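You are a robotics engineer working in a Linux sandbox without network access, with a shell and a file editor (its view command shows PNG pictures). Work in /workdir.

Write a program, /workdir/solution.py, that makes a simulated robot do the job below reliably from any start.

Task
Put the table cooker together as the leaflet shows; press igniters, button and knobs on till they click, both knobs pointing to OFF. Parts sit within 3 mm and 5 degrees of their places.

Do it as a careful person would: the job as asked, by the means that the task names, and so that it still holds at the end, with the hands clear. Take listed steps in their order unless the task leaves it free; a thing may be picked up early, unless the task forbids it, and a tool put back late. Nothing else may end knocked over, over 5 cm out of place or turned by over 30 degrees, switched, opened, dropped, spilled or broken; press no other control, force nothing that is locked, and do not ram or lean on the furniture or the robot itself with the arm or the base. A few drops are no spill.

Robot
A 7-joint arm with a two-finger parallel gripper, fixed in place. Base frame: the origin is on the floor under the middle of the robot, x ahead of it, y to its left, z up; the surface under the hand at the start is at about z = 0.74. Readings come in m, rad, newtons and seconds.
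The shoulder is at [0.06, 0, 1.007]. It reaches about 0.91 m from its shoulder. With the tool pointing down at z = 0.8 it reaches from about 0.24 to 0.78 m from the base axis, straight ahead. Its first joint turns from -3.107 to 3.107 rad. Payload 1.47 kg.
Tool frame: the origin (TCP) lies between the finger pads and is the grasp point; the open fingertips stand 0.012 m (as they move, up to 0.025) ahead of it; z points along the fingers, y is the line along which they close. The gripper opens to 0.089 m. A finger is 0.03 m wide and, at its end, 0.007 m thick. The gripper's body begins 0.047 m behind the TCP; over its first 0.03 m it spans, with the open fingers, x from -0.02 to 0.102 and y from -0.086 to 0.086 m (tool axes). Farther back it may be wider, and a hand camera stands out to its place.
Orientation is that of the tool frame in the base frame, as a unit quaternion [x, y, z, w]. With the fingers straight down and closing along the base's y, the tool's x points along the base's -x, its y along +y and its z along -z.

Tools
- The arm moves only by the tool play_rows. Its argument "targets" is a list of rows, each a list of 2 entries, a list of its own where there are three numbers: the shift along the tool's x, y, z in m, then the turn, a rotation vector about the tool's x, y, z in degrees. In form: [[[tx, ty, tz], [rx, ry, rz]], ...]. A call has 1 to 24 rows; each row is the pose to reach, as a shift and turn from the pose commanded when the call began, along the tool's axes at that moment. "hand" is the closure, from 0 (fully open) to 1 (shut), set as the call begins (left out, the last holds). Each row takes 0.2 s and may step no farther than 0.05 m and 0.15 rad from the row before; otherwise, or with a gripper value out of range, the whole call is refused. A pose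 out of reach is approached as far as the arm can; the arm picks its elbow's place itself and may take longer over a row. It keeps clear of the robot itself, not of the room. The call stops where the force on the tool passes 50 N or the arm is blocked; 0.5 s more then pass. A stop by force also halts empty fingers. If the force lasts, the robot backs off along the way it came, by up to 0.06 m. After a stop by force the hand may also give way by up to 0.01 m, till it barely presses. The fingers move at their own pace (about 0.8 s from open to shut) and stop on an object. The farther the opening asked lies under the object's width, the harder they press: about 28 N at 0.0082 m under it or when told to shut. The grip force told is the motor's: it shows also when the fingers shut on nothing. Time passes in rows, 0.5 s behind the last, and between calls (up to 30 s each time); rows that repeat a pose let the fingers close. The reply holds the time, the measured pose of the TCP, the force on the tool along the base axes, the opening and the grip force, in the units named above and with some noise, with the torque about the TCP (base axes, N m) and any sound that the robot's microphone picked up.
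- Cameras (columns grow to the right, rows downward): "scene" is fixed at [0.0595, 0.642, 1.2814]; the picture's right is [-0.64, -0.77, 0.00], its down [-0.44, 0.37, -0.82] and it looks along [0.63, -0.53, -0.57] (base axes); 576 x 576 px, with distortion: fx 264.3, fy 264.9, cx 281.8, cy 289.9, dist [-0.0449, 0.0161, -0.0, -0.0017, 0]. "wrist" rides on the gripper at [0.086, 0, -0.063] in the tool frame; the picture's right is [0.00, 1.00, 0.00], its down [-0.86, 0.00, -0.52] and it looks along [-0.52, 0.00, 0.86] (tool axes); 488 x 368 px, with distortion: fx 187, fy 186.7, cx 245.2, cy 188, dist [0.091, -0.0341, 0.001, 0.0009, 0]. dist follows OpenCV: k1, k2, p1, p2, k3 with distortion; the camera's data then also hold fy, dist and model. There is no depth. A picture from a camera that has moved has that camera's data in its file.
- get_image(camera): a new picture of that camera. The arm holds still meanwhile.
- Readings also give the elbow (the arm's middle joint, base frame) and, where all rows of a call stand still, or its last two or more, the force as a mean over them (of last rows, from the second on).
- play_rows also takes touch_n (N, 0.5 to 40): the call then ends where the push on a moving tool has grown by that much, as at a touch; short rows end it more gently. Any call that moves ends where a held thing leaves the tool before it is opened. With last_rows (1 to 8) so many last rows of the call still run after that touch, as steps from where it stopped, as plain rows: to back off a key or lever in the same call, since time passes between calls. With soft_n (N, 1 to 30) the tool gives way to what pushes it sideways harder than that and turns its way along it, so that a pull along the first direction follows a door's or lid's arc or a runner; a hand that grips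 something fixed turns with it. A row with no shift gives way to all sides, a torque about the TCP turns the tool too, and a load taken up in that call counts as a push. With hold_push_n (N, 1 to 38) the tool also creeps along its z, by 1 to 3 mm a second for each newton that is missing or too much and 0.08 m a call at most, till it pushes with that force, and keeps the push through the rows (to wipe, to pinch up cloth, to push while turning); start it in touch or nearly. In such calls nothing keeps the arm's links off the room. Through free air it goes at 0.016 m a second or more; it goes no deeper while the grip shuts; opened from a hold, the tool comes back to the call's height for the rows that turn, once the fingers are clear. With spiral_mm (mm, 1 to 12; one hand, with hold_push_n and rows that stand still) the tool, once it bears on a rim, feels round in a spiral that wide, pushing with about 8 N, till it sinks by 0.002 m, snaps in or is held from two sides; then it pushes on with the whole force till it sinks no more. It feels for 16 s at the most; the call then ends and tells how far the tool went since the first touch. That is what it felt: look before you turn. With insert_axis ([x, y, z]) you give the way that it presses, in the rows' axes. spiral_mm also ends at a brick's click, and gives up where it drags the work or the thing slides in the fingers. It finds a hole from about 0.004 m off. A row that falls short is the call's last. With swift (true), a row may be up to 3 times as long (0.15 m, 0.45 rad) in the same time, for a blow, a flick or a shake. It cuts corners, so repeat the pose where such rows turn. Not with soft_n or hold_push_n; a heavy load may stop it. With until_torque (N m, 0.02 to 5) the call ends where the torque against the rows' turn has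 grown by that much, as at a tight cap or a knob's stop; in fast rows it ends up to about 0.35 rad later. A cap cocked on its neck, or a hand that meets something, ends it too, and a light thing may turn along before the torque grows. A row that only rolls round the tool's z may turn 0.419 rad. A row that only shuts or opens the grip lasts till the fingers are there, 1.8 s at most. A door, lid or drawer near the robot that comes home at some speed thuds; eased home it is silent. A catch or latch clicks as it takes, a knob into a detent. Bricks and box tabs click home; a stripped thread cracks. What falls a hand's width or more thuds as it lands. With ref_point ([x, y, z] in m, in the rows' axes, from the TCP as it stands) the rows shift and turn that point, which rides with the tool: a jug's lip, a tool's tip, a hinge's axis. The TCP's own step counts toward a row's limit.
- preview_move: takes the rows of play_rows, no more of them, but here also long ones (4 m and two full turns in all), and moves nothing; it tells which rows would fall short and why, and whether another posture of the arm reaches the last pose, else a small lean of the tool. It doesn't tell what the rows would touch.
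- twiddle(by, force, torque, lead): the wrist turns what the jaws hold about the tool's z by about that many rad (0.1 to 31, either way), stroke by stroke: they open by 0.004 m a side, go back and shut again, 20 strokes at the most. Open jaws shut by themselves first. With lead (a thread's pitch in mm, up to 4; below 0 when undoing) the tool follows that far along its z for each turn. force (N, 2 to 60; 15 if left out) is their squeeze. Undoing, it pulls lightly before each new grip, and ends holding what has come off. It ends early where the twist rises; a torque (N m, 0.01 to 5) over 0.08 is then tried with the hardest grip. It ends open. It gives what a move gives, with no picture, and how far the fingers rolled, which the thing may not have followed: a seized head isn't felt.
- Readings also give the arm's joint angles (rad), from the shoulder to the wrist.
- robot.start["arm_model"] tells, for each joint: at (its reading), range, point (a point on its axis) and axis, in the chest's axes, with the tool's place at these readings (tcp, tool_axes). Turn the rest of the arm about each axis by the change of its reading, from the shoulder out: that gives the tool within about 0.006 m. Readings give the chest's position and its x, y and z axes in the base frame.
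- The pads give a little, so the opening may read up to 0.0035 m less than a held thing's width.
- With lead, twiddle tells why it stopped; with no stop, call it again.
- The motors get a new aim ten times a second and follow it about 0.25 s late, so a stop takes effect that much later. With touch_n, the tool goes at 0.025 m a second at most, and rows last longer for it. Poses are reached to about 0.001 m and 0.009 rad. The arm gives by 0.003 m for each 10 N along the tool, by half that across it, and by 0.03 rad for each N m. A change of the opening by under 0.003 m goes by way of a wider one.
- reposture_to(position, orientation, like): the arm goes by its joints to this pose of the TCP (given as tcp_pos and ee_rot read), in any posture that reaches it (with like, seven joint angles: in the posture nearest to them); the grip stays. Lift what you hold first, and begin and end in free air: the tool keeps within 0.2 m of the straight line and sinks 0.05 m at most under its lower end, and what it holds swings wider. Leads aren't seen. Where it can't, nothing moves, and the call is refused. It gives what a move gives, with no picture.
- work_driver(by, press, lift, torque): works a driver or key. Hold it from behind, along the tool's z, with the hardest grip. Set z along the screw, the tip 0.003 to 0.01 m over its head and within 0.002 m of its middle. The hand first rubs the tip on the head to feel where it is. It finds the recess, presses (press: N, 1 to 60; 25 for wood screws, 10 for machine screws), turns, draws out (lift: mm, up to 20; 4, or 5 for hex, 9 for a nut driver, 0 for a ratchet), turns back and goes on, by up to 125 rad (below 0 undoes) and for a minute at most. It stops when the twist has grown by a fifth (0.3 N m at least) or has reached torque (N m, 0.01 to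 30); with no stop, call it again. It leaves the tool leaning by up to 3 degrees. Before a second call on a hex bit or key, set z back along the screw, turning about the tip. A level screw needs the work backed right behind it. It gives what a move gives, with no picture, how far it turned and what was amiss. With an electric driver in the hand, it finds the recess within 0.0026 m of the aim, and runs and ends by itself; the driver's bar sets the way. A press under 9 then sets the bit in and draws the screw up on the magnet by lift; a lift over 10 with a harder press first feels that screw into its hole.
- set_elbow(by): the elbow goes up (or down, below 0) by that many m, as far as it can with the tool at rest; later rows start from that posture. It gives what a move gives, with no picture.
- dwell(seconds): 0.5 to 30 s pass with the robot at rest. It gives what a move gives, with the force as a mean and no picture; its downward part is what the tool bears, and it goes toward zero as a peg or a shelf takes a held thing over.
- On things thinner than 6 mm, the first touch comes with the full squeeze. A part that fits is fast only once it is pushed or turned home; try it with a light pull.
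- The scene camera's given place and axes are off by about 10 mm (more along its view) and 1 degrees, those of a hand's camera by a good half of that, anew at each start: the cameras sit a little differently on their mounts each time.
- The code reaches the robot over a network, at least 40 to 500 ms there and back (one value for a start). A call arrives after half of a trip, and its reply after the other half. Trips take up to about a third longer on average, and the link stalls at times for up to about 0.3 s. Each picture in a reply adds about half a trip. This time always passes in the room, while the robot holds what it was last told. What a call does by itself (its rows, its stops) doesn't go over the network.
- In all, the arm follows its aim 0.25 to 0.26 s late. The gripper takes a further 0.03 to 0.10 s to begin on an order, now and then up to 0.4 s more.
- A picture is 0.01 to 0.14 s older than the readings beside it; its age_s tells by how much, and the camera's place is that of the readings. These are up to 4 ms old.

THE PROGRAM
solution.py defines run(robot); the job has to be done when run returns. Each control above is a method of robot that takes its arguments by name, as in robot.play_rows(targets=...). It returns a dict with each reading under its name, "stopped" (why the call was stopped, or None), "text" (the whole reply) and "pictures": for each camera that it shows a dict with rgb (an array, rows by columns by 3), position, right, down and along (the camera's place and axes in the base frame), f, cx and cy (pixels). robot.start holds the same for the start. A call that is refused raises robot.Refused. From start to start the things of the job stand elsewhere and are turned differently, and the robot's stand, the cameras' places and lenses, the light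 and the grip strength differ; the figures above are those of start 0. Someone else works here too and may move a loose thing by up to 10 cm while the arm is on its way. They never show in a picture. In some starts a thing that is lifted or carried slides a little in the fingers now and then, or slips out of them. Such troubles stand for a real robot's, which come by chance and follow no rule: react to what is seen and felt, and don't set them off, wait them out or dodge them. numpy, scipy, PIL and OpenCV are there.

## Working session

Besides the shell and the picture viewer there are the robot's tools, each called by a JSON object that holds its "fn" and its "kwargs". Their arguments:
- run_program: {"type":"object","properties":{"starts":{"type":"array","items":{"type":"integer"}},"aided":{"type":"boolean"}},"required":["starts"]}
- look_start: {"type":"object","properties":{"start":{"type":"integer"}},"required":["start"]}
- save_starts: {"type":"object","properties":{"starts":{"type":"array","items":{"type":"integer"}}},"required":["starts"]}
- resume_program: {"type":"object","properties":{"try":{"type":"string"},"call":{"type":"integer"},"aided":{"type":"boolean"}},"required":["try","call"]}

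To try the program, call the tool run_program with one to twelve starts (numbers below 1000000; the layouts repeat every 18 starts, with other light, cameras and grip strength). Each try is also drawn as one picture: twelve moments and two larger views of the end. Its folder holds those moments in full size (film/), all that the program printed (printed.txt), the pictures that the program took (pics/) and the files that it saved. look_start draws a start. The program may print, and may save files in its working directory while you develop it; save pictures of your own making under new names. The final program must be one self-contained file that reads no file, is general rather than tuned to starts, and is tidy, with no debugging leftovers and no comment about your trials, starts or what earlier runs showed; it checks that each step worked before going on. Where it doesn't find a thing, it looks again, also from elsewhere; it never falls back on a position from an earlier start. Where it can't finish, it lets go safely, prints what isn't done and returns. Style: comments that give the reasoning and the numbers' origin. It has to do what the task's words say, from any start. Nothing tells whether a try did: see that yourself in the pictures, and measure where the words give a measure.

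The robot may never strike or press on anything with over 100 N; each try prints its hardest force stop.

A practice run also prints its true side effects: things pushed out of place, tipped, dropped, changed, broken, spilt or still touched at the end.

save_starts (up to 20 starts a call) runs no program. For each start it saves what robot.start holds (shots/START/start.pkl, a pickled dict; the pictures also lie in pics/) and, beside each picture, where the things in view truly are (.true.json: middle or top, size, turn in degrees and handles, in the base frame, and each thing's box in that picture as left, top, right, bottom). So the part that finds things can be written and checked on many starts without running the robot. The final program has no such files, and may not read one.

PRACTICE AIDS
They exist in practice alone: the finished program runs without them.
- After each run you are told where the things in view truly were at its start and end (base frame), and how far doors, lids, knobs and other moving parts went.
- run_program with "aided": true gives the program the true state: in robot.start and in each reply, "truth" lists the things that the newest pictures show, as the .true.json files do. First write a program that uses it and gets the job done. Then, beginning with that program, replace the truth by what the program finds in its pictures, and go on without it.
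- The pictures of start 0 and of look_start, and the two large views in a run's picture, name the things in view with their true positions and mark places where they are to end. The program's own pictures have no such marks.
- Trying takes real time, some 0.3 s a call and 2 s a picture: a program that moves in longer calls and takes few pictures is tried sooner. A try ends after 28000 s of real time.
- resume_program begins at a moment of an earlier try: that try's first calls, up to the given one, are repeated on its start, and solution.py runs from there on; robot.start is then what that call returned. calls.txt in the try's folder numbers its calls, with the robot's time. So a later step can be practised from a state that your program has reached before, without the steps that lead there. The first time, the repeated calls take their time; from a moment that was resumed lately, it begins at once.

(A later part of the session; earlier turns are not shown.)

```bash
cd /workdir/dev; cat src/a_geom.py src/b_models.py
```

```text
"""Assembles the two-burner table cooker in the order of its leaflet.

The hand camera is first calibrated on the cooker's top plate.  Every part is
then found by matching the edges of a solid model of it to the pictures, gripped
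in a way that is checked against a model of the table, measured again in the
hand, fitted by touch and looked at in its place.

Lengths are in metres and angles in radians, except in the models, which are
written in millimetres.  The models' sizes were measured in calibrated close-ups.
"""
import itertools
from contextlib import suppress
from functools import cached_property, lru_cache

import cv2
import numpy as np
from scipy import ndimage
from scipy.optimize import least_squares
from scipy.spatial.transform import Rotation

MM = 1e-3
DEG = np.pi / 180
UP = np.array([0.0, 0.0, 1.0])


class Trouble(Exception):
    """A step didn't work; the text says what was seen or felt."""


# ----------------------------------------------------------------- geometry

def norm(v):
    return np.sqrt(np.einsum("...i,...i", v, v))


def unit(v):
    return v / (norm(v)[..., None] + 1e-12)


def wrap(angle, period=2 * np.pi):
    return (angle + period / 2) % period - period / 2


def turn(vector):
    return Rotation.from_rotvec(vector).as_matrix()


def turn_vector(R):
    return Rotation.from_matrix(R).as_rotvec()


def spin(angle):
    c, s = np.cos(angle), np.sin(angle)
    return np.array([[c, -s, 0], [s, c, 0], [0, 0, 1]])


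def level(angle):
    """The level unit vector(s) with this heading."""
    return np.stack([np.cos(angle), np.sin(angle), np.zeros_like(angle, float)], -1)


def heading(v):
    return np.arctan2(v[1], v[0])


def angle_between(a, b):
    return np.arctan2(norm(np.cross(a, b)), a @ b)


def align(a, b):
    """The shortest turn from direction a to direction b."""
    return turn(unit(np.cross(a, b)) * angle_between(a, b))


class Pose:
    def __init__(self, p=(0, 0, 0), R=np.eye(3)):
        self.p, self.R = np.array(p, float), R

    def __matmul__(self, other):
        return Pose(self(other.p), self.R @ other.R)

    def __call__(self, points):
        return points @ self.R.T + self.p

    def local(self, points):
        return (points - self.p) @ self.R

    def inverse(self):
        return Pose(-self.p @ self.R, self.R.T)

    def shifted(self, by):
        return Pose(self.p + by, self.R)

    def raised(self, by):
        return self.shifted(by * UP)

    def varied(self, x):
        """Shifted by x[:3] and turned about its own origin by x[3:6], in the parent's axes."""
        return Pose(self.p + x[:3], turn(x[3:6]) @ self.R)

    @property
    def axis(self):
        return self.R[:, 2]

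    @property
    def tilt(self):
        return angle_between(self.axis, UP)

    @property
    def lying(self):
        return self.tilt > 55 * DEG


# ------------------------------------------------------------------- solids

SKIN = 0.2 * MM  # rays may graze a solid this deeply, or its own edges would count as hidden


def slab(start, step, low, high):
    """The stretch of t over which start + t * step lies between low and high."""
    step = np.where(np.abs(step) < 1e-9, 1e-9, step)
    a, b = (low - start) / step, (high - start) / step
    return np.minimum(a, b), np.maximum(a, b)


def box_distance(excess):
    """Signed distance to a box, from how far a point lies beyond its faces along each axis."""
    return norm(np.maximum(excess, 0)) + np.minimum(excess.max(-1), 0)


class Tube:
    """An upright tube from radius r0 to r1 (a cylinder if r0 is 0)."""

    def __init__(self, r0, r1, z0, z1, at=(0, 0)):
        self.r0, self.r1, self.z0, self.z1 = (v * MM for v in (r0 or -r1, r1, z0, z1))
        self.at, self.top = np.array(at) * MM, self.z1

    def distance(self, X):
        r, z = norm(X[..., :2] - self.at), X[..., 2]
        return box_distance(np.stack([np.maximum(self.r0 - r, r - self.r1),
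                                      np.maximum(self.z0 - z, z - self.z1)], -1))

    def hides(self, X, eye):
        ray = eye - X
        t0, t1 = slab(X[:, 2], ray[:, 2], self.z0 + SKIN, self.z1 - SKIN)
        t0, t1 = np.maximum(t0, 0), np.minimum(t1, 1)
        start, step = X[:, :2] - self.at, ray[:, :2]
        closest = np.clip(-(start * step).sum(1) / ((step * step).sum(1) + 1e-12), t0, t1)
        r0, r1, least = (norm(start + step * t[:, None]) for t in (t0, t1, closest))
        return (t0 < t1) & (least < self.r1 - SKIN) & (np.maximum(r0, r1) > self.r0 + SKIN)

    def surface(self, gap):
        radii = {r for r in (self.r0, self.r1) if r > 0}
        points = np.vstack([circle(r, z, gap)[0] for r in radii for z in spread(self.z0, self.z1, gap)])
        return points + [*self.at, 0]


class Box:
    def __init__(self, x0, x1, y0, y1, z0, z1, R=np.eye(3)):
        corners = np.array([[x0, y0, z0], [x1, y1, z1]]) * MM
        self.low, self.high, self.R, self.top = corners.min(0), corners.max(0), R, corners[:, 2].max()

    def distance(self, X):
        X = X @ self.R
        return box_distance(np.maximum(self.low - X, X - self.high))

    def hides(self, X, eye):
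        t0, t1 = slab(X @ self.R, (eye - X) @ self.R, self.low + SKIN, self.high - SKIN)
        return np.maximum(t0.max(1), 0) < np.minimum(t1.min(1), 1)

    def surface(self, gap):
        grid = np.stack(np.meshgrid(*(spread(a, b, gap) for a, b in zip(self.low, self.high))), -1).reshape(-1, 3)
        return grid[((grid == self.low) | (grid == self.high)).any(1)] @ self.R.T


def spread(a, b, gap):
    return np.linspace(a, b, int(np.ceil(abs(b - a) / gap)) + 1)


def circle(r, z, gap):
    """Points on a level circle, and their tangents."""
    count = max(12, int(2 * np.pi * r / gap))
    a = np.arange(count) * 2 * np.pi / count
    return r * level(a) + z * UP, level(a + np.pi / 2)


def stroke(a, b, gap):
    """Points on a straight edge, and their tangents."""
    count = max(1, round(norm(b - a) / gap))
    t = (np.arange(count)[:, None] + 0.5) / count
    return a + t * (b - a), np.tile(unit(b - a), (count, 1))


def outline(corners, R=np.eye(3)):
    corners = np.array(corners, float) @ R.T
    return list(zip(corners[:-1], corners[1:]))


def plate(profile, half, R=np.eye(3)):
    """The edges on both faces of an upright plate with this (x, z) profile."""
    return [edge for y in (-half, half) for edge in outline([(x, y, z) for x, z in profile], R)]


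class Shape:
    """A union of solids, with the circles (r, z[, x, y]) and lines that show as edges in a picture."""

    def __init__(self, solids, circles=(), lines=(), gap=2.5):
        self.solids, self.circles, self.gap = solids, circles, gap * MM
        pieces = [(np.zeros((0, 3)), np.zeros((0, 3)))]
        for r, z, *at in circles:
            points, tangents = circle(r * MM, z * MM, self.gap)
            pieces.append((points + np.array([*(at or (0, 0)), 0]) * MM, tangents))
        pieces += [stroke(a * MM, b * MM, self.gap) for a, b in lines]
        self.points, self.tangents = (np.vstack(column) for column in zip(*pieces))

    def distance(self, X):
        return np.min([solid.distance(X) for solid in self.solids], 0)

    def hides(self, X, eye):
        return np.any([solid.hides(X, eye) for solid in self.solids], 0)

    @cached_property
    def surface(self):
        return np.vstack([solid.surface(5 * MM) for solid in self.solids])

    @cached_property
    def radius(self):
        return norm(self.surface[:, :2]).max()

    @cached_property
    def height(self):
        return self.surface[:, 2].max()

    @cached_property
    def bounds(self):
        return self.surface.min(0), self.surface.max(0)

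    def edges(self, eye):
        """The edge points seen from the eye, the flanks of tall cylinders included, and their tangents."""
        pieces = [(self.points, self.tangents)]
        for tube in self.solids:
            if isinstance(tube, Tube) and tube.z1 - tube.z0 > 5 * MM and tube.r1 > 4 * MM and not tube.at.any():
                half = np.arccos(tube.r1 / max(norm(eye[:2]), tube.r1))
                for foot in tube.r1 * level(heading(eye) + np.array([-half, half])):
                    pieces.append(stroke(foot + tube.z0 * UP, foot + tube.z1 * UP, self.gap))
        points, tangents = (np.vstack(column) for column in zip(*pieces))
        # An edge that points at the eye shrinks to nothing in the picture.
        keep = ~self.hides(points, eye) & (norm(np.cross(tangents, unit(eye - points))) > 0.35)
        return points[keep], tangents[keep]


class Body:
    """A shape at a pose."""

    def __init__(self, shape, pose):
        self.shape, self.pose = shape, pose

    def clearance(self, X, enough=0.03):
        """The least distance to these points, as far as it is under enough."""
        X, (low, high) = self.pose.local(X), self.shape.bounds
        X = X[((X > low - enough) & (X < high + enough)).all(1)]
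        return min(self.shape.distance(X).min(), enough) if len(X) else enough

    def heights(self, X):
        """The height of the body's top over each of these points, or 0 beside it; its tilt is left out."""
        X, z = self.pose.local(X * [1, 1, 0] + self.pose.p * UP), np.zeros(len(X))
        near = norm(X[:, :2]) < self.shape.radius + MM
        for solid in self.shape.solids if near.any() else ():
            under = solid.distance(X[near] * [1, 1, 0] + solid.top * UP) < 1e-6
            z[near] = np.maximum(z[near], under * (self.pose.p[2] + solid.top))
        return z

    def hides(self, X, eye):
        X, eye = self.pose.local(X), self.pose.local(eye)
        t0, t1 = slab(X, eye - X, *self.shape.bounds)
        hidden = np.maximum(t0.max(1), 0) < np.minimum(t1.min(1), 1)
        if hidden.any():
            hidden[hidden] = self.shape.hides(X[hidden], eye)
        return hidden


# ------------------------------------------------------------------- models
# The cooker's frame lies in the middle of its top plate: x to the back, y to the left, z up.

TABLE_Z = 0.74          # given; the calibration measures it anew
COOKER_HEIGHT = 0.060
BOARD_HEIGHT = 0.008
WELL_X, WELL_Y = 22, 85
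PIN_X = WELL_X - 28.5   # the igniter's pin stands in front of the jet
STEM_X = -82            # the stems of the knobs and of the button
FLOOR = -14             # of the wells
FOOT_CIRCLE = 63.5      # the four holes that take a pan support's feet
QUARTERS = np.arange(4) * np.pi / 2
SIDES = (1, -1)


def cooker_shape():
    solids = [Box(-110, 110, -170, 170, -60, FLOOR), Box(110, 124, -136, -124, -45, -30),
              Box(-110, WELL_X - 48, -170, 170, FLOOR, 0), Box(WELL_X + 48, 110, -170, 170, FLOOR, 0),
              Box(-110, 110, -37, 37, FLOOR, 0), Tube(0, 3, 0, 8, (STEM_X, 0))]
    circles = []
    for side in SIDES:
        well = (WELL_X, side * WELL_Y)
        solids += [Box(-110, 110, side * (WELL_Y + 48), side * 170, FLOOR, 0), Tube(47.3, 70, FLOOR, 0, well),
                   Tube(0, 1.5, FLOOR, FLOOR + 9, (PIN_X, side * WELL_Y)),
                   Tube(0, 3, 0, 8, (STEM_X, side * WELL_Y)), Tube(0, 9 + 1.5 * side, FLOOR, 2, well)]
        circles.append((47.3, 0, *well))
        circles += [(4, 0, *(well + FOOT_CIRCLE * level(a)[:2])) for a in QUARTERS]
    rim = outline([(110, 170, 0), (-110, 170, 0), (-110, -170, 0), (110, -170, 0), (110, 170, 0)])
    return Shape(solids, circles, rim, gap=5)


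COOKER = cooker_shape()

# The leaflet is a sheet of 420 x 300 mm that leans back by 30 degrees on a prop.  Its frame lies
# in the middle of its lower edge, with x to the back.
LEAFLET_LEAN = turn([0, 30 * DEG, 0])


def leaflet_shape(half):
    """The sheet, its flat foot and the space of its prop."""
    solids = [Box(0, 4, -half, half, 0, 300, LEAFLET_LEAN), Box(0, 195, -210, 210, 0, 4),
              Box(0, 45, -165, 165, 0, 255, turn([0, 40 * DEG, 0])), Box(40, 195, -165, 165, 0, 60)]
    rim = outline([(0, 210, 0), (0, 210, 300), (0, -210, 300), (0, -210, 0), (0, 210, 0)], LEAFLET_LEAN)
    return Shape(solids, lines=rim, gap=8)


LEAFLET = leaflet_shape(210)
# The middles of its eleven red drawings, in mm along the sheet (to the left, upward).
DRAWINGS = [(s, h) for s in (148, 50, -50, -150) for h in (218, 130)] + [(148, 45), (25, 48), (-125, 46)]


def fingertip(width):
    """How far the fingertips stand ahead of the TCP: their 55 mm links swing from 12 mm to 25 mm."""
    return 0.012 + np.sqrt(0.055 ** 2 - (width / 2 - 0.009) ** 2) - 0.042


BOARD = Shape([Box(-175, 175, -130, 130, 0, 8)],
              lines=outline([(175, 130, 8), (-175, 130, 8), (-175, -130, 8), (175, -130, 8), (175, 130, 8)]), gap=8)


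def gripper_shape(width):
    """The hand in the tool frame, as boxes around what the scene camera shows of it."""
    tip, half = fingertip(width) / MM, width / 2 / MM
    solids = [Box(-30, 30, -53, 53, -72, -100), Box(-38, 38, -50, 50, -100, -175),
              Box(70, 104, -20, 20, -47, -95), Box(30, 80, -7, 7, -80, -130)]
    for s in SIDES:
        solids += [Box(-15, 15, s * half, s * (half + 7), tip, tip - 19),
                   Box(-15.5, 15.5, s * half, s * (half + 13), tip - 19, tip - 44),
                   Box(-20, 20, s * max(half - 12, 0), s * (half + 24), tip - 44, tip - 58),
                   Box(-20, 20, 0, s * (half + 42), tip - 58, tip - 100)]
    return Shape(solids)


def drip_ring():
    solids = [Tube(35.4, 37.6, 0, 12.7), Tube(37.6, 46, 0, 2), Tube(45.9, 46.5, 0, 10.5), Tube(45.9, 57.8, 10.5, 12.5)]
    return Shape(solids, [(35.4, 0), (35.4, 12.7), (37.6, 12.7), (45.9, 12.5), (57.8, 12.2)], gap=5)


def pan_support():
    solids, lines = [Tube(60.5, 66.2, 8.5, 13)], []
    for a in QUARTERS:
        solids += [Box(34, 67, -2.8, 2.8, 31.6, 41, spin(a)), Box(61, 67, -2.8, 2.8, 13, 31.6, spin(a)),
                   Tube(0, 2.5, 0, 8.5, FOOT_CIRCLE * level(a)[:2])]
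        lines += plate([(61, 13), (61, 31.6), (34, 31.6), (34, 41), (67, 41), (67, 13)], 2.8, spin(a))
    return Shape(solids, [(60.5, 8.5), (60.5, 13), (66.2, 8.5), (66.2, 13)], lines, gap=5)


def gas_knob():
    bar = plate([(-14.7, 8.2), (-14.7, 20.6), (14.7, 20.6), (14.7, 8.2)], 5.6)
    bar += [outline([(x, -5.6, 20.6), (x, 5.6, 20.6)])[0] for x in (-14.7, 14.7)]
    return Shape([Tube(0, 15.7, 0, 8.2), Box(-14.7, 14.7, -5.6, 5.6, 8.2, 20.6)], [(15.7, 0), (15.7, 8.2)], bar)


# Colours against the bare table's in the same light, as logarithms of green, red : green and green : blue,
# each with its spreads.
WHITE = (0.33, 0, 0), (0.2, 0.1, 0.12)
METAL = (0.05, 0.02, 0.03), (0.45, 0.1, 0.14)
BRASS = (0.03, 0.2, 0.87), (0.7, 0.2, 0.42)
BLACK = (-1.0, 0, 0.03), (0.4, 0.12, 0.2)
BLUE = (-0.2, -0.36, -0.45), (0.4, 0.2, 0.2)
BOARD_COLOURS = ((-0.15, -0.25, 0.22), (0.6, 0.1, 0.1)), ((0.3, 0.05, 0.48), (0.6, 0.12, 0.14))
GROUNDS = np.array([(0, 0, 0)] + [colour[0] for colour in BOARD_COLOURS])
LIGHT = -0.8, 0.15  # from deep in the hand's shadow to the brightest part of the table

ALL_ROUND = np.arange(24) * 15 * DEG


class Pinch:
    """A way to take a part: the pads close along one of the headings on a spot of this width.  The spot lies
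    at height z, and by aside (along the closing line, across it) off the part's axis.  The fingers' lowest
    corner goes one of the depths below the spot; the first is the best."""

    def __init__(self, width, z, depths, headings=ALL_ROUND, aside=(0, 0), cost=0.0):
        self.width, self.depths, self.headings, self.cost = width * MM, np.array(depths) * MM, headings, cost
        self.spot = np.array([*aside, z]) * MM


class Kind:
    """A sort of part.  It stands on its frame's origin with z up, on a foot of this radius.  Its colour
    shows on the circle face (r, z).  Unless it is round, it looks the same after a turn by period."""

    def __init__(self, name, count, shape, colour, face, foot, pinches, period=0):
        self.name, self.count, self.shape, self.colour, self.pinches = name, count, shape, colour, pinches
        self.face, self.foot, self.period = circle(*np.array(face) * MM, 0.02)[0], foot * MM, period
        self.round_shape = Shape([s for s in shape.solids if isinstance(s, Tube)], shape.circles, gap=shape.gap / MM)
        self.barrel = max(self.round_shape.solids, key=lambda tube: tube.r1)  # its widest stretch
        self.small = bool(shape.radius < 0.04)                   # it may come to rest at any tilt
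        self.disc = self.small and bool(shape.height < shape.radius)

    def coloured(self, pose):
        """Points that show its colour at this pose."""
        if pose.lying:
            top = 0.75 * self.barrel.r1 * unit(pose.R[2] * [1, 1, 0])
            return pose(top + np.outer(np.linspace(self.barrel.z0, self.barrel.z1, 8)[1:-1], UP))
        return pose(self.face)


def burner_body(size, r, neck):
    shape = Shape([Tube(0, r, 0, 21.5), Tube(5.6, neck, 21.5, 27)],
                  [(r, 0.3), (r, 21.5), (neck, 21.5), (neck - 0.7, 27), (5.6, 27)])
    return Kind(f"{size} burner body", 1, shape, METAL, ((r + neck) / 2, 21.5), r, [Pinch(2 * r, 19.5, (6, 9, 4))])


def flame_crown(size, r, bore):
    shape = Shape([Tube(bore, r, 0, 11.9)], [(r, 0.1), (r, 11.7), (bore, 11.9), (bore, 0)])
    return Kind(f"{size} flame crown", 1, shape, BRASS, (bore + 3.5, 11.9), r - 1, [Pinch(2 * r, 9, (6, 7.3, 4.5))])


def flame_cap(size, r, spigot):
    shape = Shape([Tube(0, spigot, 0, 7), Tube(0, r, 7, 10.4)], [(r - 0.1, 7), (r + 0.1, 10.4)])
    return Kind(f"{size} flame cap", 1, shape, BLACK, (0.75 * r, 10.4), spigot, [Pinch(2 * r, 8.8, (4, 5.5, 7))])


IGNITER = Kind("igniter", 2, Shape([Tube(0, 5.1, 0, 17.8), Tube(0, 0.8, 17.8, 21)], [(5.1, 0.2), (5.1, 17.8)], gap=1.5),
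               WHITE, (2.8, 17.8), 5.1, [Pinch(10.2, 15.5, (7, 9, 5))])
# The ring is wider than the jaws: one finger goes into its hole, the other outside of its flange.
RING = Kind("drip ring", 2, drip_ring(), METAL, (52, 12.5), 46, [Pinch(25.5, 11.5, (5, 7, 9.8), aside=(45, 0))])
BODIES = burner_body("large", 20.9, 13.8), burner_body("small", 17, 9.8)
CROWNS = flame_crown("large", 28, 14.5), flame_crown("small", 22, 10.5)
CAPS = flame_cap("large", 28.8, 13.5), flame_cap("small", 22.8, 9.5)
SUPPORT = Kind("pan support", 2, pan_support(), BLACK, (63.3, 13), 63.5,
               [Pinch(5.6, 37, (9, 12, 6), QUARTERS, aside=(0, 50))], np.pi / 2)
# A knob's white mark points along its x.  It is taken across its bar, or else by the bar's ends.
KNOB = Kind("gas knob", 2, gas_knob(), BLACK, (11, 10), 15.7,
            [Pinch(11.2, 18, (7.5, 6, 4.5), QUARTERS[1::2]), Pinch(29.4, 18, (7.5, 6), QUARTERS[::2], cost=0.35)],
            np.pi)
BUTTON = Kind("spark button", 1, Shape([Tube(0, 9.7, 0, 14)], [(3.2, 0), (9.7, 0.6), (9.7, 14)], gap=2),
              BLUE, (5, 14), 9.7, [Pinch(19.8, 11.5, (7.5, 9, 5))])
KINDS = (SUPPORT, RING, *CROWNS, *CAPS, *BODIES, KNOB, BUTTON, IGNITER)


class Seat:
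    """A part's place in the cooker's frame.  If it misses its hole, it comes to rest higher by entry."""

    def __init__(self, kind, x, side, z, entry, clicks=False):
        self.kind, self.entry, self.clicks = kind, entry * MM, clicks
        self.part, self.attempts, self.tried = None, 0, []  # what sits here; the tool's poses in the attempts
        self.pose = Pose(np.array([x, side * WELL_Y, z]) * MM)
        self.name = {1: "left ", 0: "", -1: "right "}[side if kind.count > 1 else 0] + kind.name
        # OFF is printed behind each knob, along the cooker's x.
        self.yaws = {KNOB: [0.0], SUPPORT: QUARTERS}.get(kind, ALL_ROUND)


def leaflet_steps():
    """The leaflet's steps 2 to 9 in their order; the large burner is the left one."""
    def pair(kinds, x, z, entry, clicks=False):
        return [Seat(kind, x, side, z, entry, clicks) for kind, side in zip(kinds, SIDES)]

    return (pair([IGNITER] * 2, PIN_X, FLOOR, 9, clicks=True) + pair([RING] * 2, WELL_X, -11, 11)
            + pair(BODIES, WELL_X, FLOOR, 15) + pair(CROWNS, WELL_X, 8, 5.5) + pair(CAPS, WELL_X, 14, 6)
            + pair([SUPPORT] * 2, WELL_X, -7.5, 7.5) + pair([KNOB] * 2, STEM_X, 0, 8, clicks=True)
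            + [Seat(BUTTON, STEM_X, 0, 0, 8, clicks=True)])
```

```bash
cd /workdir/dev; cat src/c_camera.py src/d_arm.py
```

```text
# ------------------------------------------------------------------ cameras

def reported_camera(picture):
    u, _, v = np.linalg.svd(np.column_stack([picture["right"], picture["down"], picture["along"]]))
    return Pose(picture["position"], u @ v)


def reported_tool(reply):
    return Pose(reply["tcp_pos"], Rotation.from_quat(reply["ee_rot"]).as_matrix())


SLACK = 0.75  # pixels by which an edge may miss its model in a sharp picture


class Mount:
    """How the hand camera sits on the tool: as reported, and with the error that the calibration finds."""

    def __init__(self, start):
        self.reported = reported_tool(start).inverse() @ reported_camera(start["pictures"]["wrist"])
        self.bias = np.zeros(3)   # of the camera's reported place against the TCP's, in base axes
        self.error = np.zeros(6)  # shift and turn of the true camera, in tool axes
        self.slack = SLACK

    @property
    def camera(self):
        return self.reported.varied(self.error)

    def tool(self, picture):
        return reported_camera(picture).shifted(-self.bias) @ self.reported.inverse()

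    def match_readings(self, views):
        """Makes the tool's pose from a picture agree with the TCP readings, which steer the arm."""
        cameras = [reported_camera(view.picture) for view in views]
        R = Rotation.from_matrix([view.reading.R.T @ c.R for view, c in zip(views, cameras)]).mean().as_matrix()
        rows = [np.hstack([c.R @ R.T, np.eye(3)]) for c in cameras] + [0.3 * np.eye(6)[3:]]
        gaps = [c.p - view.reading.p for view, c in zip(views, cameras)] + [np.zeros(3)]
        x = np.linalg.lstsq(np.vstack(rows), np.concatenate(gaps), rcond=None)[0]
        self.reported, self.bias = Pose(x[:3], R), x[3:]


def sample(image, pixels, how=cv2.INTER_LINEAR):
    """The image at these pixel positions (any shape that ends in 2); zero outside of it."""
    flat = pixels.reshape(-1, 2)
    block = np.zeros((-(-len(flat) // 512) * 512 + 512, 2), np.float32)
    block[:len(flat)] = flat
    values = cv2.remap(image, block.reshape(-1, 512, 2), None, how)
    return values.reshape(len(block), *image.shape[2:])[:len(flat)].reshape(pixels.shape[:-1] + image.shape[2:])


class View:
    """One picture with its camera.  Without a mount it is the scene camera's."""

    def __init__(self, picture, mount=None, reply=None):
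        self.picture, self.mount, self.rgb = picture, mount, picture["rgb"]
        if mount:
            self.reading = reported_tool(reply)
            self.hand = gripper_shape(reply["width"])
            del self.hand.solids[2]  # the camera's own housing
        self.update()

    def update(self):
        """Takes over the mount's newest calibration."""
        self.__dict__.pop("free", None)
        if self.mount:
            self.tool = self.mount.tool(self.picture)
            self.camera = self.tool @ self.mount.camera
        else:
            self.camera = reported_camera(self.picture)

    def lens(self, X):
        """Pixels of points in the camera's frame."""
        c = self.picture
        k1, k2, p1, p2, k3 = c.get("dist", np.zeros(5))
        depth = np.maximum(X[..., 2], 1e-4)
        x, y = np.clip(X[..., 0] / depth, -9, 9), np.clip(X[..., 1] / depth, -9, 9)
        r2 = np.minimum(x * x + y * y, 3.0)  # the polynomial folds back beyond the picture's corners
        gain = 1 + r2 * (k1 + r2 * (k2 + r2 * k3))
        return np.stack([c["cx"] + c["f"] * (x * gain + 2 * p1 * x * y + p2 * (r2 + 2 * x * x)),
                         c["cy"] + c.get("fy", c["f"]) * (y * gain + p1 * (r2 + 2 * y * y) + 2 * p2 * x * y)], -1)

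    def project(self, X):
        return self.lens(self.camera.local(X))

    def within(self, pixels, border=3):
        return ((pixels >= border) & (pixels < np.array(self.rgb.shape[1::-1]) - border)).all(-1)

    def sees(self, X, screens=()):
        """1 for each point that is in the picture and hidden neither by the hand nor by a screen."""
        seen = sample(self.free, self.project(X), cv2.INTER_NEAREST) * (self.camera.local(X)[..., 2] > 0.02)
        for screen in screens if seen.any() else ():
            seen *= ~screen.hides(X.reshape(-1, 3), self.camera.p).reshape(seen.shape)
        return seen

    @cached_property
    def free(self):
        """1 where the picture isn't covered by the hand."""
        mask = np.ones(self.rgb.shape[:2], np.uint8)
        for solid in self.hand.solids if self.mount else ():
            X = self.mount.camera.local(solid.surface(10 * MM))
            X = X[X[:, 2] > 0.3 * norm(X)]
            if len(X):
                cv2.fillConvexPoly(mask, cv2.convexHull(self.lens(X).round().astype(np.int32)), 0)
        return cv2.erode(mask, np.ones((5, 5), np.uint8), borderValue=0).astype(np.float32)

    @property
    def colour(self):
        return self.rgb.astype(np.float32)

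    @cached_property
    def shades(self):
        """Logarithms of green, red : green and green : blue.  A shadow or a colour cast only shifts them."""
        r, g, b = np.moveaxis(np.log(cv2.GaussianBlur(self.colour, (0, 0), 0.6) + 6), 2, 0)
        return np.stack([g, r - g, g - b], -1)

    @cached_property
    def tone(self):
        """Square roots of the colours, scaled to 255: an edge in a shadow then counts nearly as much."""
        return cv2.GaussianBlur(16 * np.sqrt(self.colour + 4), (0, 0), 0.6)

    @property
    def gradients(self):
        return [cv2.Scharr(self.tone, cv2.CV_32F, *axis, scale=1 / 32) for axis in ((1, 0), (0, 1))]

    @cached_property
    def grain(self):
        """The gradient that counts as no edge: most of a picture is smooth, so its median is noise."""
        gx, gy = self.gradients
        return max(1.2, 2 * float(np.median(np.sqrt((gx * gx + gy * gy).sum(2)))))

    @cached_property
    def field(self):
        """Edge directions as vectors at twice their angle, so that the sign of the contrast drops out;
        they reach length 1 on any clear edge, and are widened to forgive a pixel of misfit."""
        gx, gy = self.gradients
        tensor = np.stack([(gx * gx - gy * gy).sum(2), (2 * gx * gy).sum(2), (gx * gx + gy * gy).sum(2)], -1)
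        tensor = cv2.GaussianBlur(tensor, (0, 0), 0.7)
        return tensor[..., :2] / (tensor[..., 2:] + (2.5 * self.grain) ** 2)

    @cached_property
    def redness(self):
        """0 to 1.  The enamel has twice as much red as green and about as much blue as green;
        wood, brass and the yellow board all lack blue."""
        r, g, b = np.moveaxis(cv2.GaussianBlur(self.colour, (0, 0), 0.8) + 8, 2, 0)
        return np.clip((np.log(r / g) - 0.8 * np.abs(np.log(g / b)) - 0.12) / 0.3, 0, 1)


# ------------------------------------------------------------- edge fitting

def seen_edges(shape, pose, view, screens):
    """The edge points of a shape at this pose that the view can see, and their tangents (shape's frame)."""
    points, tangents = shape.edges(pose.local(view.camera.p))
    world = pose(points)
    keep = view.within(view.project(world))
    for screen in [*screens, *([Body(view.hand, view.tool)] if view.mount else [])]:
        keep &= ~screen.hides(world, view.camera.p)
    return points[keep], tangents[keep], keep.mean() if len(keep) else 0.0


def image_normals(view, in_camera, points, tangents):
    pixels = view.lens(in_camera(points))
    along = unit(view.lens(in_camera(points + 0.2 * MM * tangents)) - pixels)
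    return pixels, along[:, ::-1] * [1, -1]


def find_edges(view, pixels, normals, reach):
    """For each pixel, the offset along its normal to the best edge within reach, and whether there is one."""
    steps = np.arange(-np.ceil(2 * reach) - 2, np.ceil(2 * reach) + 3) / 2
    profile = sample(view.tone, pixels[:, None] + steps[:, None] * normals[:, None], cv2.INTER_CUBIC)
    slope, steps = norm(profile[:, 2:] - profile[:, :-2]), steps[1:-1]
    before, peak, after = slope[:, :-2], slope[:, 1:-1], slope[:, 2:]
    merit = np.sqrt(peak) * np.exp(-0.5 * (steps[1:-1] / reach) ** 2) * ((peak >= before) & (peak >= after))
    best = np.arange(len(pixels)), merit.argmax(1)
    before, peak, after = before[best], peak[best], after[best]
    offsets = steps[1:-1][best[1]] + 0.25 * (before - after) / np.minimum(before - 2 * peak + after, -1e-6)
    field = sample(view.field, pixels + np.clip(offsets, -reach, reach)[:, None] * normals)
    parallel = (unit(field) * doubled(normals)).sum(1) > 0.6  # within 27 degrees
    return offsets, (merit[best] > 0) & (peak > 1.5 * view.grain) & parallel


def doubled(normals):
    return np.stack([normals[:, 0] ** 2 - normals[:, 1] ** 2, 2 * normals[:, 0] * normals[:, 1]], -1)


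def fit_edges(shape, views, model, spreads, reaches, screens=()):
    """Fits the parameters x of model(x, view) -> (shape's pose, camera's pose) to the edges in the views.

    x starts at 0 and is held there by the spreads (its standard deviations).  The edges are searched anew
    within each of the reaches (pixels).  Returns x and, for each view, the share of the visible edge
    points that lie on an edge of the picture and the share of the edges that is visible.
    """
    spreads = np.asarray(spreads, float)
    x = np.zeros(len(spreads))

    def in_camera(x, view):
        pose, camera = model(x, view)
        return camera.inverse() @ pose

    for reach in (*reaches, None):
        found, shares = [], []
        for view in views:
            relative = in_camera(x, view)
            points, tangents, visible = seen_edges(shape, view.camera @ relative, view, screens)
            pixels, normals = image_normals(view, relative, points, tangents)
            offsets, good = find_edges(view, pixels, normals, reach or 1.0)
            found.append((view, points[good], (pixels + offsets[:, None] * normals)[good], normals[good]))
            close = np.abs(offsets) < (view.mount.slack if view.mount else SLACK)
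            shares.append(((good & close).sum() / (len(good) + 2), visible))
        if reach is None:
            return x, np.array(shares)

        def misfit(x):
            return np.concatenate([((view.lens(in_camera(x, view)(points)) - pixels) * normals).sum(1)
                                   for view, points, pixels, normals in found])

        errors = misfit(x)
        slopes = np.column_stack([(misfit(x + step) - errors) / 0.01 for step in np.diag(0.01 * spreads)])
        step = np.zeros(len(x))
        for _ in range(4):  # Cauchy weights, so that the edges of other things hardly pull
            weighted = slopes.T / (1 + ((errors + slopes @ step) / (0.3 * reach)) ** 2)
            step = -np.linalg.solve(weighted @ slopes + np.eye(len(x)), weighted @ errors + x / spreads)
        x = x + step * spreads


def fit_pose(shape, pose, views, spreads, reaches, screens=()):
    """Fits the pose of a thing at rest."""
    x, shares = fit_edges(shape, views, lambda x, view: (pose.varied(x), view.camera), spreads, reaches, screens)
    return pose.varied(x), shares


def edge_scores(shape, pose, view, shifts, screens=(), count=90):
    """How well the edges match (about 0 in clutter, up to 1) at each small shift of the pose, and the
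    share of them that is in sight.  The outline is projected once and slid over the picture."""
    points, tangents = shape.edges(pose.local(view.camera.p))
    some = np.linspace(0, len(points) - 1, min(count, len(points))).astype(int)
    points, tangents = points[some], tangents[some]
    clear = np.ones(len(points), bool)
    for screen in screens if len(points) else ():
        clear &= ~screen.hides(pose(points), view.camera.p)
    pixels, normals = image_normals(view, view.camera.inverse() @ pose, points[clear], tangents[clear])
    slopes = (view.project(pose(points[clear]) + MM * np.eye(3)[:, None]) - pixels) / MM
    pixels = pixels + np.tensordot(shifts, slopes, 1)
    free = sample(view.free, pixels, cv2.INTER_NEAREST)
    match = (sample(view.field, pixels) * doubled(normals)).sum(2)
    return (match * free).sum(1) / max(len(points), 1), free.sum(1) / max(len(points), 1)


def best_match(shape, pose, views, shifts, turns=np.zeros((1, 3)), screens=()):
    """The pose with the best match of the edges among these shifts and turns (base axes), and its score."""
    shifts, best = shifts.reshape(-1, 3), (-np.inf, pose)
    middle = pose(shape.bounds[1][2] / 2 * UP)
    for vector in turns:
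        turned = Pose(middle + turn(vector) @ (pose.p - middle), turn(vector) @ pose.R)
        match, seen = np.sum([edge_scores(shape, turned, view, shifts, screens, 160) for view in views], 0)
        scores = match / np.maximum(seen, 0.4)
        if scores.max() > best[0]:
            best = scores.max(), turned.shifted(shifts[scores.argmax()])
    return best[::-1]


def turns_about(axis, span, gap):
    return spread(-span * DEG, span * DEG, gap * DEG)[:, None] * axis


def grid(half_x, half_y, gap):
    x, y = np.meshgrid(spread(-half_x, half_x, gap), spread(-half_y, half_y, gap), indexing="ij")
    return np.stack([x, y, 0 * x], -1)


# ---------------------------------------------------------------------- arm

OPEN = 0.089
ROW_SHIFT, ROW_TURN = 0.04, 0.12  # a little under the limits of a row
ROLL_LIMIT = 2.95                 # of the last joint, 0.1 under its range
BEND_LIMIT = -1.35                # of the wrist joint, 0.3 short of its end
LEVER = 0.3                       # a turn of the tool counts as much as the shift of a point this far from it
STIFF = 0.027                     # an agility under this lies within 0.035 m of a singular posture
SWING = 0.45                      # the most that a joint may turn in a row; it does 0.25 in the row's time


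class Lost(Trouble):
    """The held part has left the fingers."""


class NoWay(Trouble):
    """The arm can't get to a pose; nothing was touched."""


class Bump(Trouble):
    """The arm has met something on a way that was thought to be clear."""


class Hopeless(Trouble):
    """Another go would not help."""


def hand_down(yaw, lean=(0, 0, 0)):
    """The tool pointing down with the camera on the side yaw, then leaned by a level turn vector."""
    return turn(lean) @ spin(yaw) @ np.diag([1.0, -1, -1])


def yaw_and_lean(R):
    lean = align(-UP, R[:, 2])
    return heading((lean.T @ R)[:, 0]), turn_vector(lean)


def jacobian(points, axes, tcp):
    """How the tool shifts and turns with each joint, from the joints' points and axes."""
    return np.hstack([np.cross(axes, tcp - points), LEVER * axes]).T


def twist(angles):
    """How far the upper arm or the forearm is rolled.  Past a quarter turn the arm is on its way into a
    mirrored posture, where its joints soon run against their ends."""
    return max(abs(angles[2]), abs(angles[4]))


class Joints:
    """Foretells the joint angles along a path, from the robot's own model of its arm."""

    def __init__(self, start):
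        model = start["arm_model"]
        self.at, self.axes = np.array(model["at"]), unit(np.array(model["axis"]))
        self.points, self.tool = np.array(model["point"]) + start["chest position"], reported_tool(start)
        self.limits = np.array(model["range"]).T + [[0.04], [-0.04]]

    def place(self, angles):
        """The tool's pose at these angles, a point on each joint's axis, and those axes."""
        frame, points, axes = Pose(), [], []
        for point, axis, R in zip(self.points, self.axes, turn(self.axes * (angles - self.at)[:, None])):
            points.append(frame(point))
            axes.append(frame.R @ axis)
            frame = frame @ Pose(point - R @ point, R)
        return frame @ self.tool, np.array(points), np.array(axes)

    def trace(self, angles, poses):
        """The angles at each of the poses in turn, or None if the arm would fall short or swing round.
        The robot goes from row to row with the least motion of its joints."""
        postures = [angles]
        for goal in poses:
            for _ in range(6):
                tool, points, axes = self.place(angles)
                error = np.concatenate([goal.p - tool.p, LEVER * turn_vector(goal.R @ tool.R.T)])
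                if norm(error) < 2 * MM:
                    break
                J = jacobian(points, axes, tool.p)
                angles = np.clip(angles + J.T @ np.linalg.solve(J @ J.T + 1e-4 * np.eye(6), error), *self.limits)
            if norm(error) > 2 * MM or np.abs(angles - postures[-1]).max() > SWING:
                return None
            postures.append(angles)
        return postures[1:]


class Arm:
    """Moves the tool through poses in the base frame, and knows what the arm can reach."""

    def __init__(self, robot):
        self.robot, self.mount, self.joints, self.clicked = robot, Mount(robot.start), Joints(robot.start), False
        self.take(robot.start)
        points, back = self.joints.points, -self.pose.axis
        self.shoulder, wrist = points[0], points[5] - self.pose.p
        self.hand_length, self.wrist_offset = wrist @ back, norm(np.cross(wrist, back))
        bones = points[3] - points[1], points[5] - points[3]
        self.bones = [norm(bone) for bone in bones]
        self.kinks = [angle_between(bone, self.joints.axes[joint]) for bone, joint in zip(bones, (2, 4))]
        self.blocks = []  # where the wrist was when something held the arm up

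    def take(self, reply):
        self.reply, self.pose = reply, reported_tool(reply)
        self.width, self.angles = reply["width"], np.array(reply["joint angles"])
        self.clicked |= "snap" in str(reply.get("heard"))

    def order(self, control, **arguments):
        try:
            self.take(control(**arguments))
        except self.robot.Refused as refusal:
            raise NoWay(f"the robot refused a move ({refusal})") from None

    def raise_elbow(self):
        """The elbow drifts sideways over time, where it costs reach.  Raising it takes the twist out of the
        upper arm, unless that is near a quarter turn, from where it would go on to a half turn."""
        aside = (self.reply["elbow"] - self.shoulder) @ level(self.bearing(self.wrist(self.pose)[0]) + np.pi / 2)
        if abs(aside) > 0.07 and abs(self.angles[2]) < 1.3 and abs(self.roll(self.pose)) < 2.7:
            with suppress(NoWay):
                self.order(self.robot.set_elbow, by=0.3)

    def reposture(self, angles):
        pose = self.joints.place(angles)[0]
        self.order(self.robot.reposture_to, position=pose.p.tolist(), like=angles.tolist(),
                   orientation=Rotation.from_matrix(pose.R).as_quat().tolist())

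    def bearing(self, p):
        return heading(p - self.shoulder)

    # For choosing among thousands of poses, the arm is taken to lie in one plane with the tool, elbow up.

    def wrist(self, pose):
        """The point on the tool's axis where the wrist's crank sits, and the wrist joint at its other end.
        That points to the shoulder, and so downward once the tool leans outward."""
        crank = pose.p - self.hand_length * pose.axis
        inward = np.cross(pose.axis, np.cross(self.shoulder - 0.15 * UP - crank, pose.axis))
        return crank, crank + self.wrist_offset * unit(inward)

    def arm_plane(self, pose):
        """The axis that the elbow bends about, its place, and the axes of the upper arm and the forearm."""
        (crank, joint), (upper, fore) = self.wrist(pose), self.bones
        line, axis = joint - self.shoulder, np.cross(pose.axis, joint - crank)
        axis = unit(np.cross(line, np.cross(axis, line)))
        rise = np.arccos(np.clip((upper ** 2 + line @ line - fore ** 2) / (2 * upper * norm(line)), -1, 1))
        lift, *kinks = turn(np.outer([-rise, -self.kinks[0], self.kinks[1]], axis))
        elbow = self.shoulder + upper * lift @ unit(line)
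        return axis, elbow, kinks[0] @ unit(elbow - self.shoulder), kinks[1] @ unit(joint - elbow)

    def spare_stretch(self, pose):
        return sum(self.bones) - norm(self.wrist(pose)[1] - self.shoulder)

    def spare_reach(self, pose):
        """How much farther the arm could stretch or fold.  Folded, it keeps the tool's axis 0.18 m from the
        shoulder (given: 0.24 m from the base's axis), and the camera must stay clear of its first link."""
        near = min(norm((pose(point) - self.shoulder)[:2]) - room for point, room in
                   ((np.zeros(3), 0.175), (-self.hand_length * UP, 0.18), (np.array([0.1, 0, -0.07]), 0.12)))
        return min(self.spare_stretch(pose), near)

    def agility(self, pose):
        """The least singular value of the arm's Jacobian; 0.12 is usual.  Near 0 a tiny move makes the
        joints swing round, and the tool strays by centimetres meanwhile."""
        (crank, joint), (axis, elbow, upper, fore) = self.wrist(pose), self.arm_plane(pose)
        axes = np.array([UP, unit(np.cross(UP, upper)), upper, axis, fore, axis, pose.axis])
        points = np.array([self.shoulder] * 3 + [elbow, joint, joint, crank])
        return np.linalg.svd(jacobian(points, axes, pose.p), compute_uv=False)[-1]

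    def bend(self, pose):
        """The wrist joint's angle."""
        axis, _, _, fore = self.arm_plane(pose)
        return np.arctan2(np.cross(fore, pose.axis) @ axis, fore @ pose.axis)

    def roll(self, pose):
        """The last joint's angle."""
        crank, joint = self.wrist(pose)
        return -heading((crank - joint) @ pose.R)

    def links(self, pose, angles=None):
        """Points along the wrist and the forearm; these are up to 0.055 m thick around them."""
        crank, joint = self.wrist(pose)
        forearm = [joint, self.arm_plane(pose)[1]] if angles is None else self.joints.place(angles)[1][[5, 3]]
        corners = [pose.p - 0.16 * pose.axis, crank - 0.03 * pose.axis, *forearm]
        return np.vstack([np.linspace(a, b, 5) for a, b in zip(corners[:-1], corners[1:])])

    def between(self, start, goal, roll, step=ROW_SHIFT):
        """Rows on the line from start to goal, turning the way round that keeps the last joint (at roll to
        begin with) within its range."""
        (yaw, lean), (goal_yaw, goal_lean) = yaw_and_lean(start.R), yaw_and_lean(goal.R)
        turned = wrap(goal_yaw - yaw)
        expected = wrap(self.bearing(goal.p) - self.bearing(start.p)) + roll - self.roll(goal)
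        if abs(turned) > 0.3 or abs(self.roll(goal)) < 2.7:
            turned = expected + wrap(turned - expected)
        count = max(1, int(np.ceil(max(norm(goal.p - start.p) / step,
                                       (abs(turned) + norm(goal_lean - lean)) / ROW_TURN))))
        # The lean goes round with the yaw, so that a level part in a leaning hand stays level.
        goal_lean = spin(-turned) @ goal_lean
        return [Pose(start.p + t * (goal.p - start.p),
                     spin(t * turned) @ hand_down(yaw, lean + t * (goal_lean - lean)))
                for t in np.arange(1, count + 1) / count]

    def rows_to(self, goal, step=ROW_SHIFT):
        return self.between(self.pose, goal, self.angles[6], step)

    def play(self, poses, **options):
        """One call.  Rows count from the commanded pose, which lies within a millimetre of the measured one."""
        rows = [[self.pose.local(pose.p).tolist(), (turn_vector(self.pose.R.T @ pose.R) / DEG).tolist()]
                for pose in poses]
        self.order(self.robot.play_rows, targets=rows, **options)
        stopped = self.reply["stopped"] or ""
        if "left the tool" in stopped:
            raise Lost("it slipped out of the fingers")
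        return stopped

    def follow(self, poses, **options):
        """Plays a path through free air.  If something is in the way after all, the tool goes back three rows."""
        path = [self.pose, *poses]
        for first in range(0, len(poses), 24):
            piece = poses[first:first + 24]
            if stopped := self.play(piece, **options):
                if "blocked" in stopped:
                    self.blocks.append(self.wrist(self.pose)[0])
                reached = np.argmin([apart(pose, self.pose) for pose in path])
                self.play(self.rows_to(path[max(reached - 3, 0)])[:24])
                raise Bump(f"the arm was stopped on its way ({stopped.split(';')[0]})")
            if apart(piece[-1], self.pose) > 0.012:
                raise NoWay("the arm fell short of its aim")

    def shift(self, by, step=ROW_SHIFT, **options):
        """A straight move without any turn: the wrist joints stick and jump when asked for tiny turns."""
        count = int(np.clip(np.ceil(norm(by) / step), 1, 24))
        return self.play([self.pose.shifted(by * (k + 1) / count) for k in range(count)], **options)

    def settle(self, p, tolerance=0.4 * MM):
        for _ in range(4):
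            if norm(p - self.pose.p) < tolerance:
                break
            self.shift(p - self.pose.p)

    def set_hand(self, width):
        return self.play([self.pose], hand=closure(width))

    def look(self):
        return View(self.robot.get_image(camera="wrist")["pictures"]["wrist"], self.mount, self.reply)

    def look_scene(self):
        return View(self.robot.get_image(camera="scene")["pictures"]["scene"])


def apart(a, b):
    """The way from one pose of the tool to another, as a point up at the wrist may go it."""
    return norm(a.p - b.p) + 0.2 * norm(turn_vector(a.R @ b.R.T))


def closure(width):
    return float(np.clip(1 - width / OPEN, 0, 1))
```

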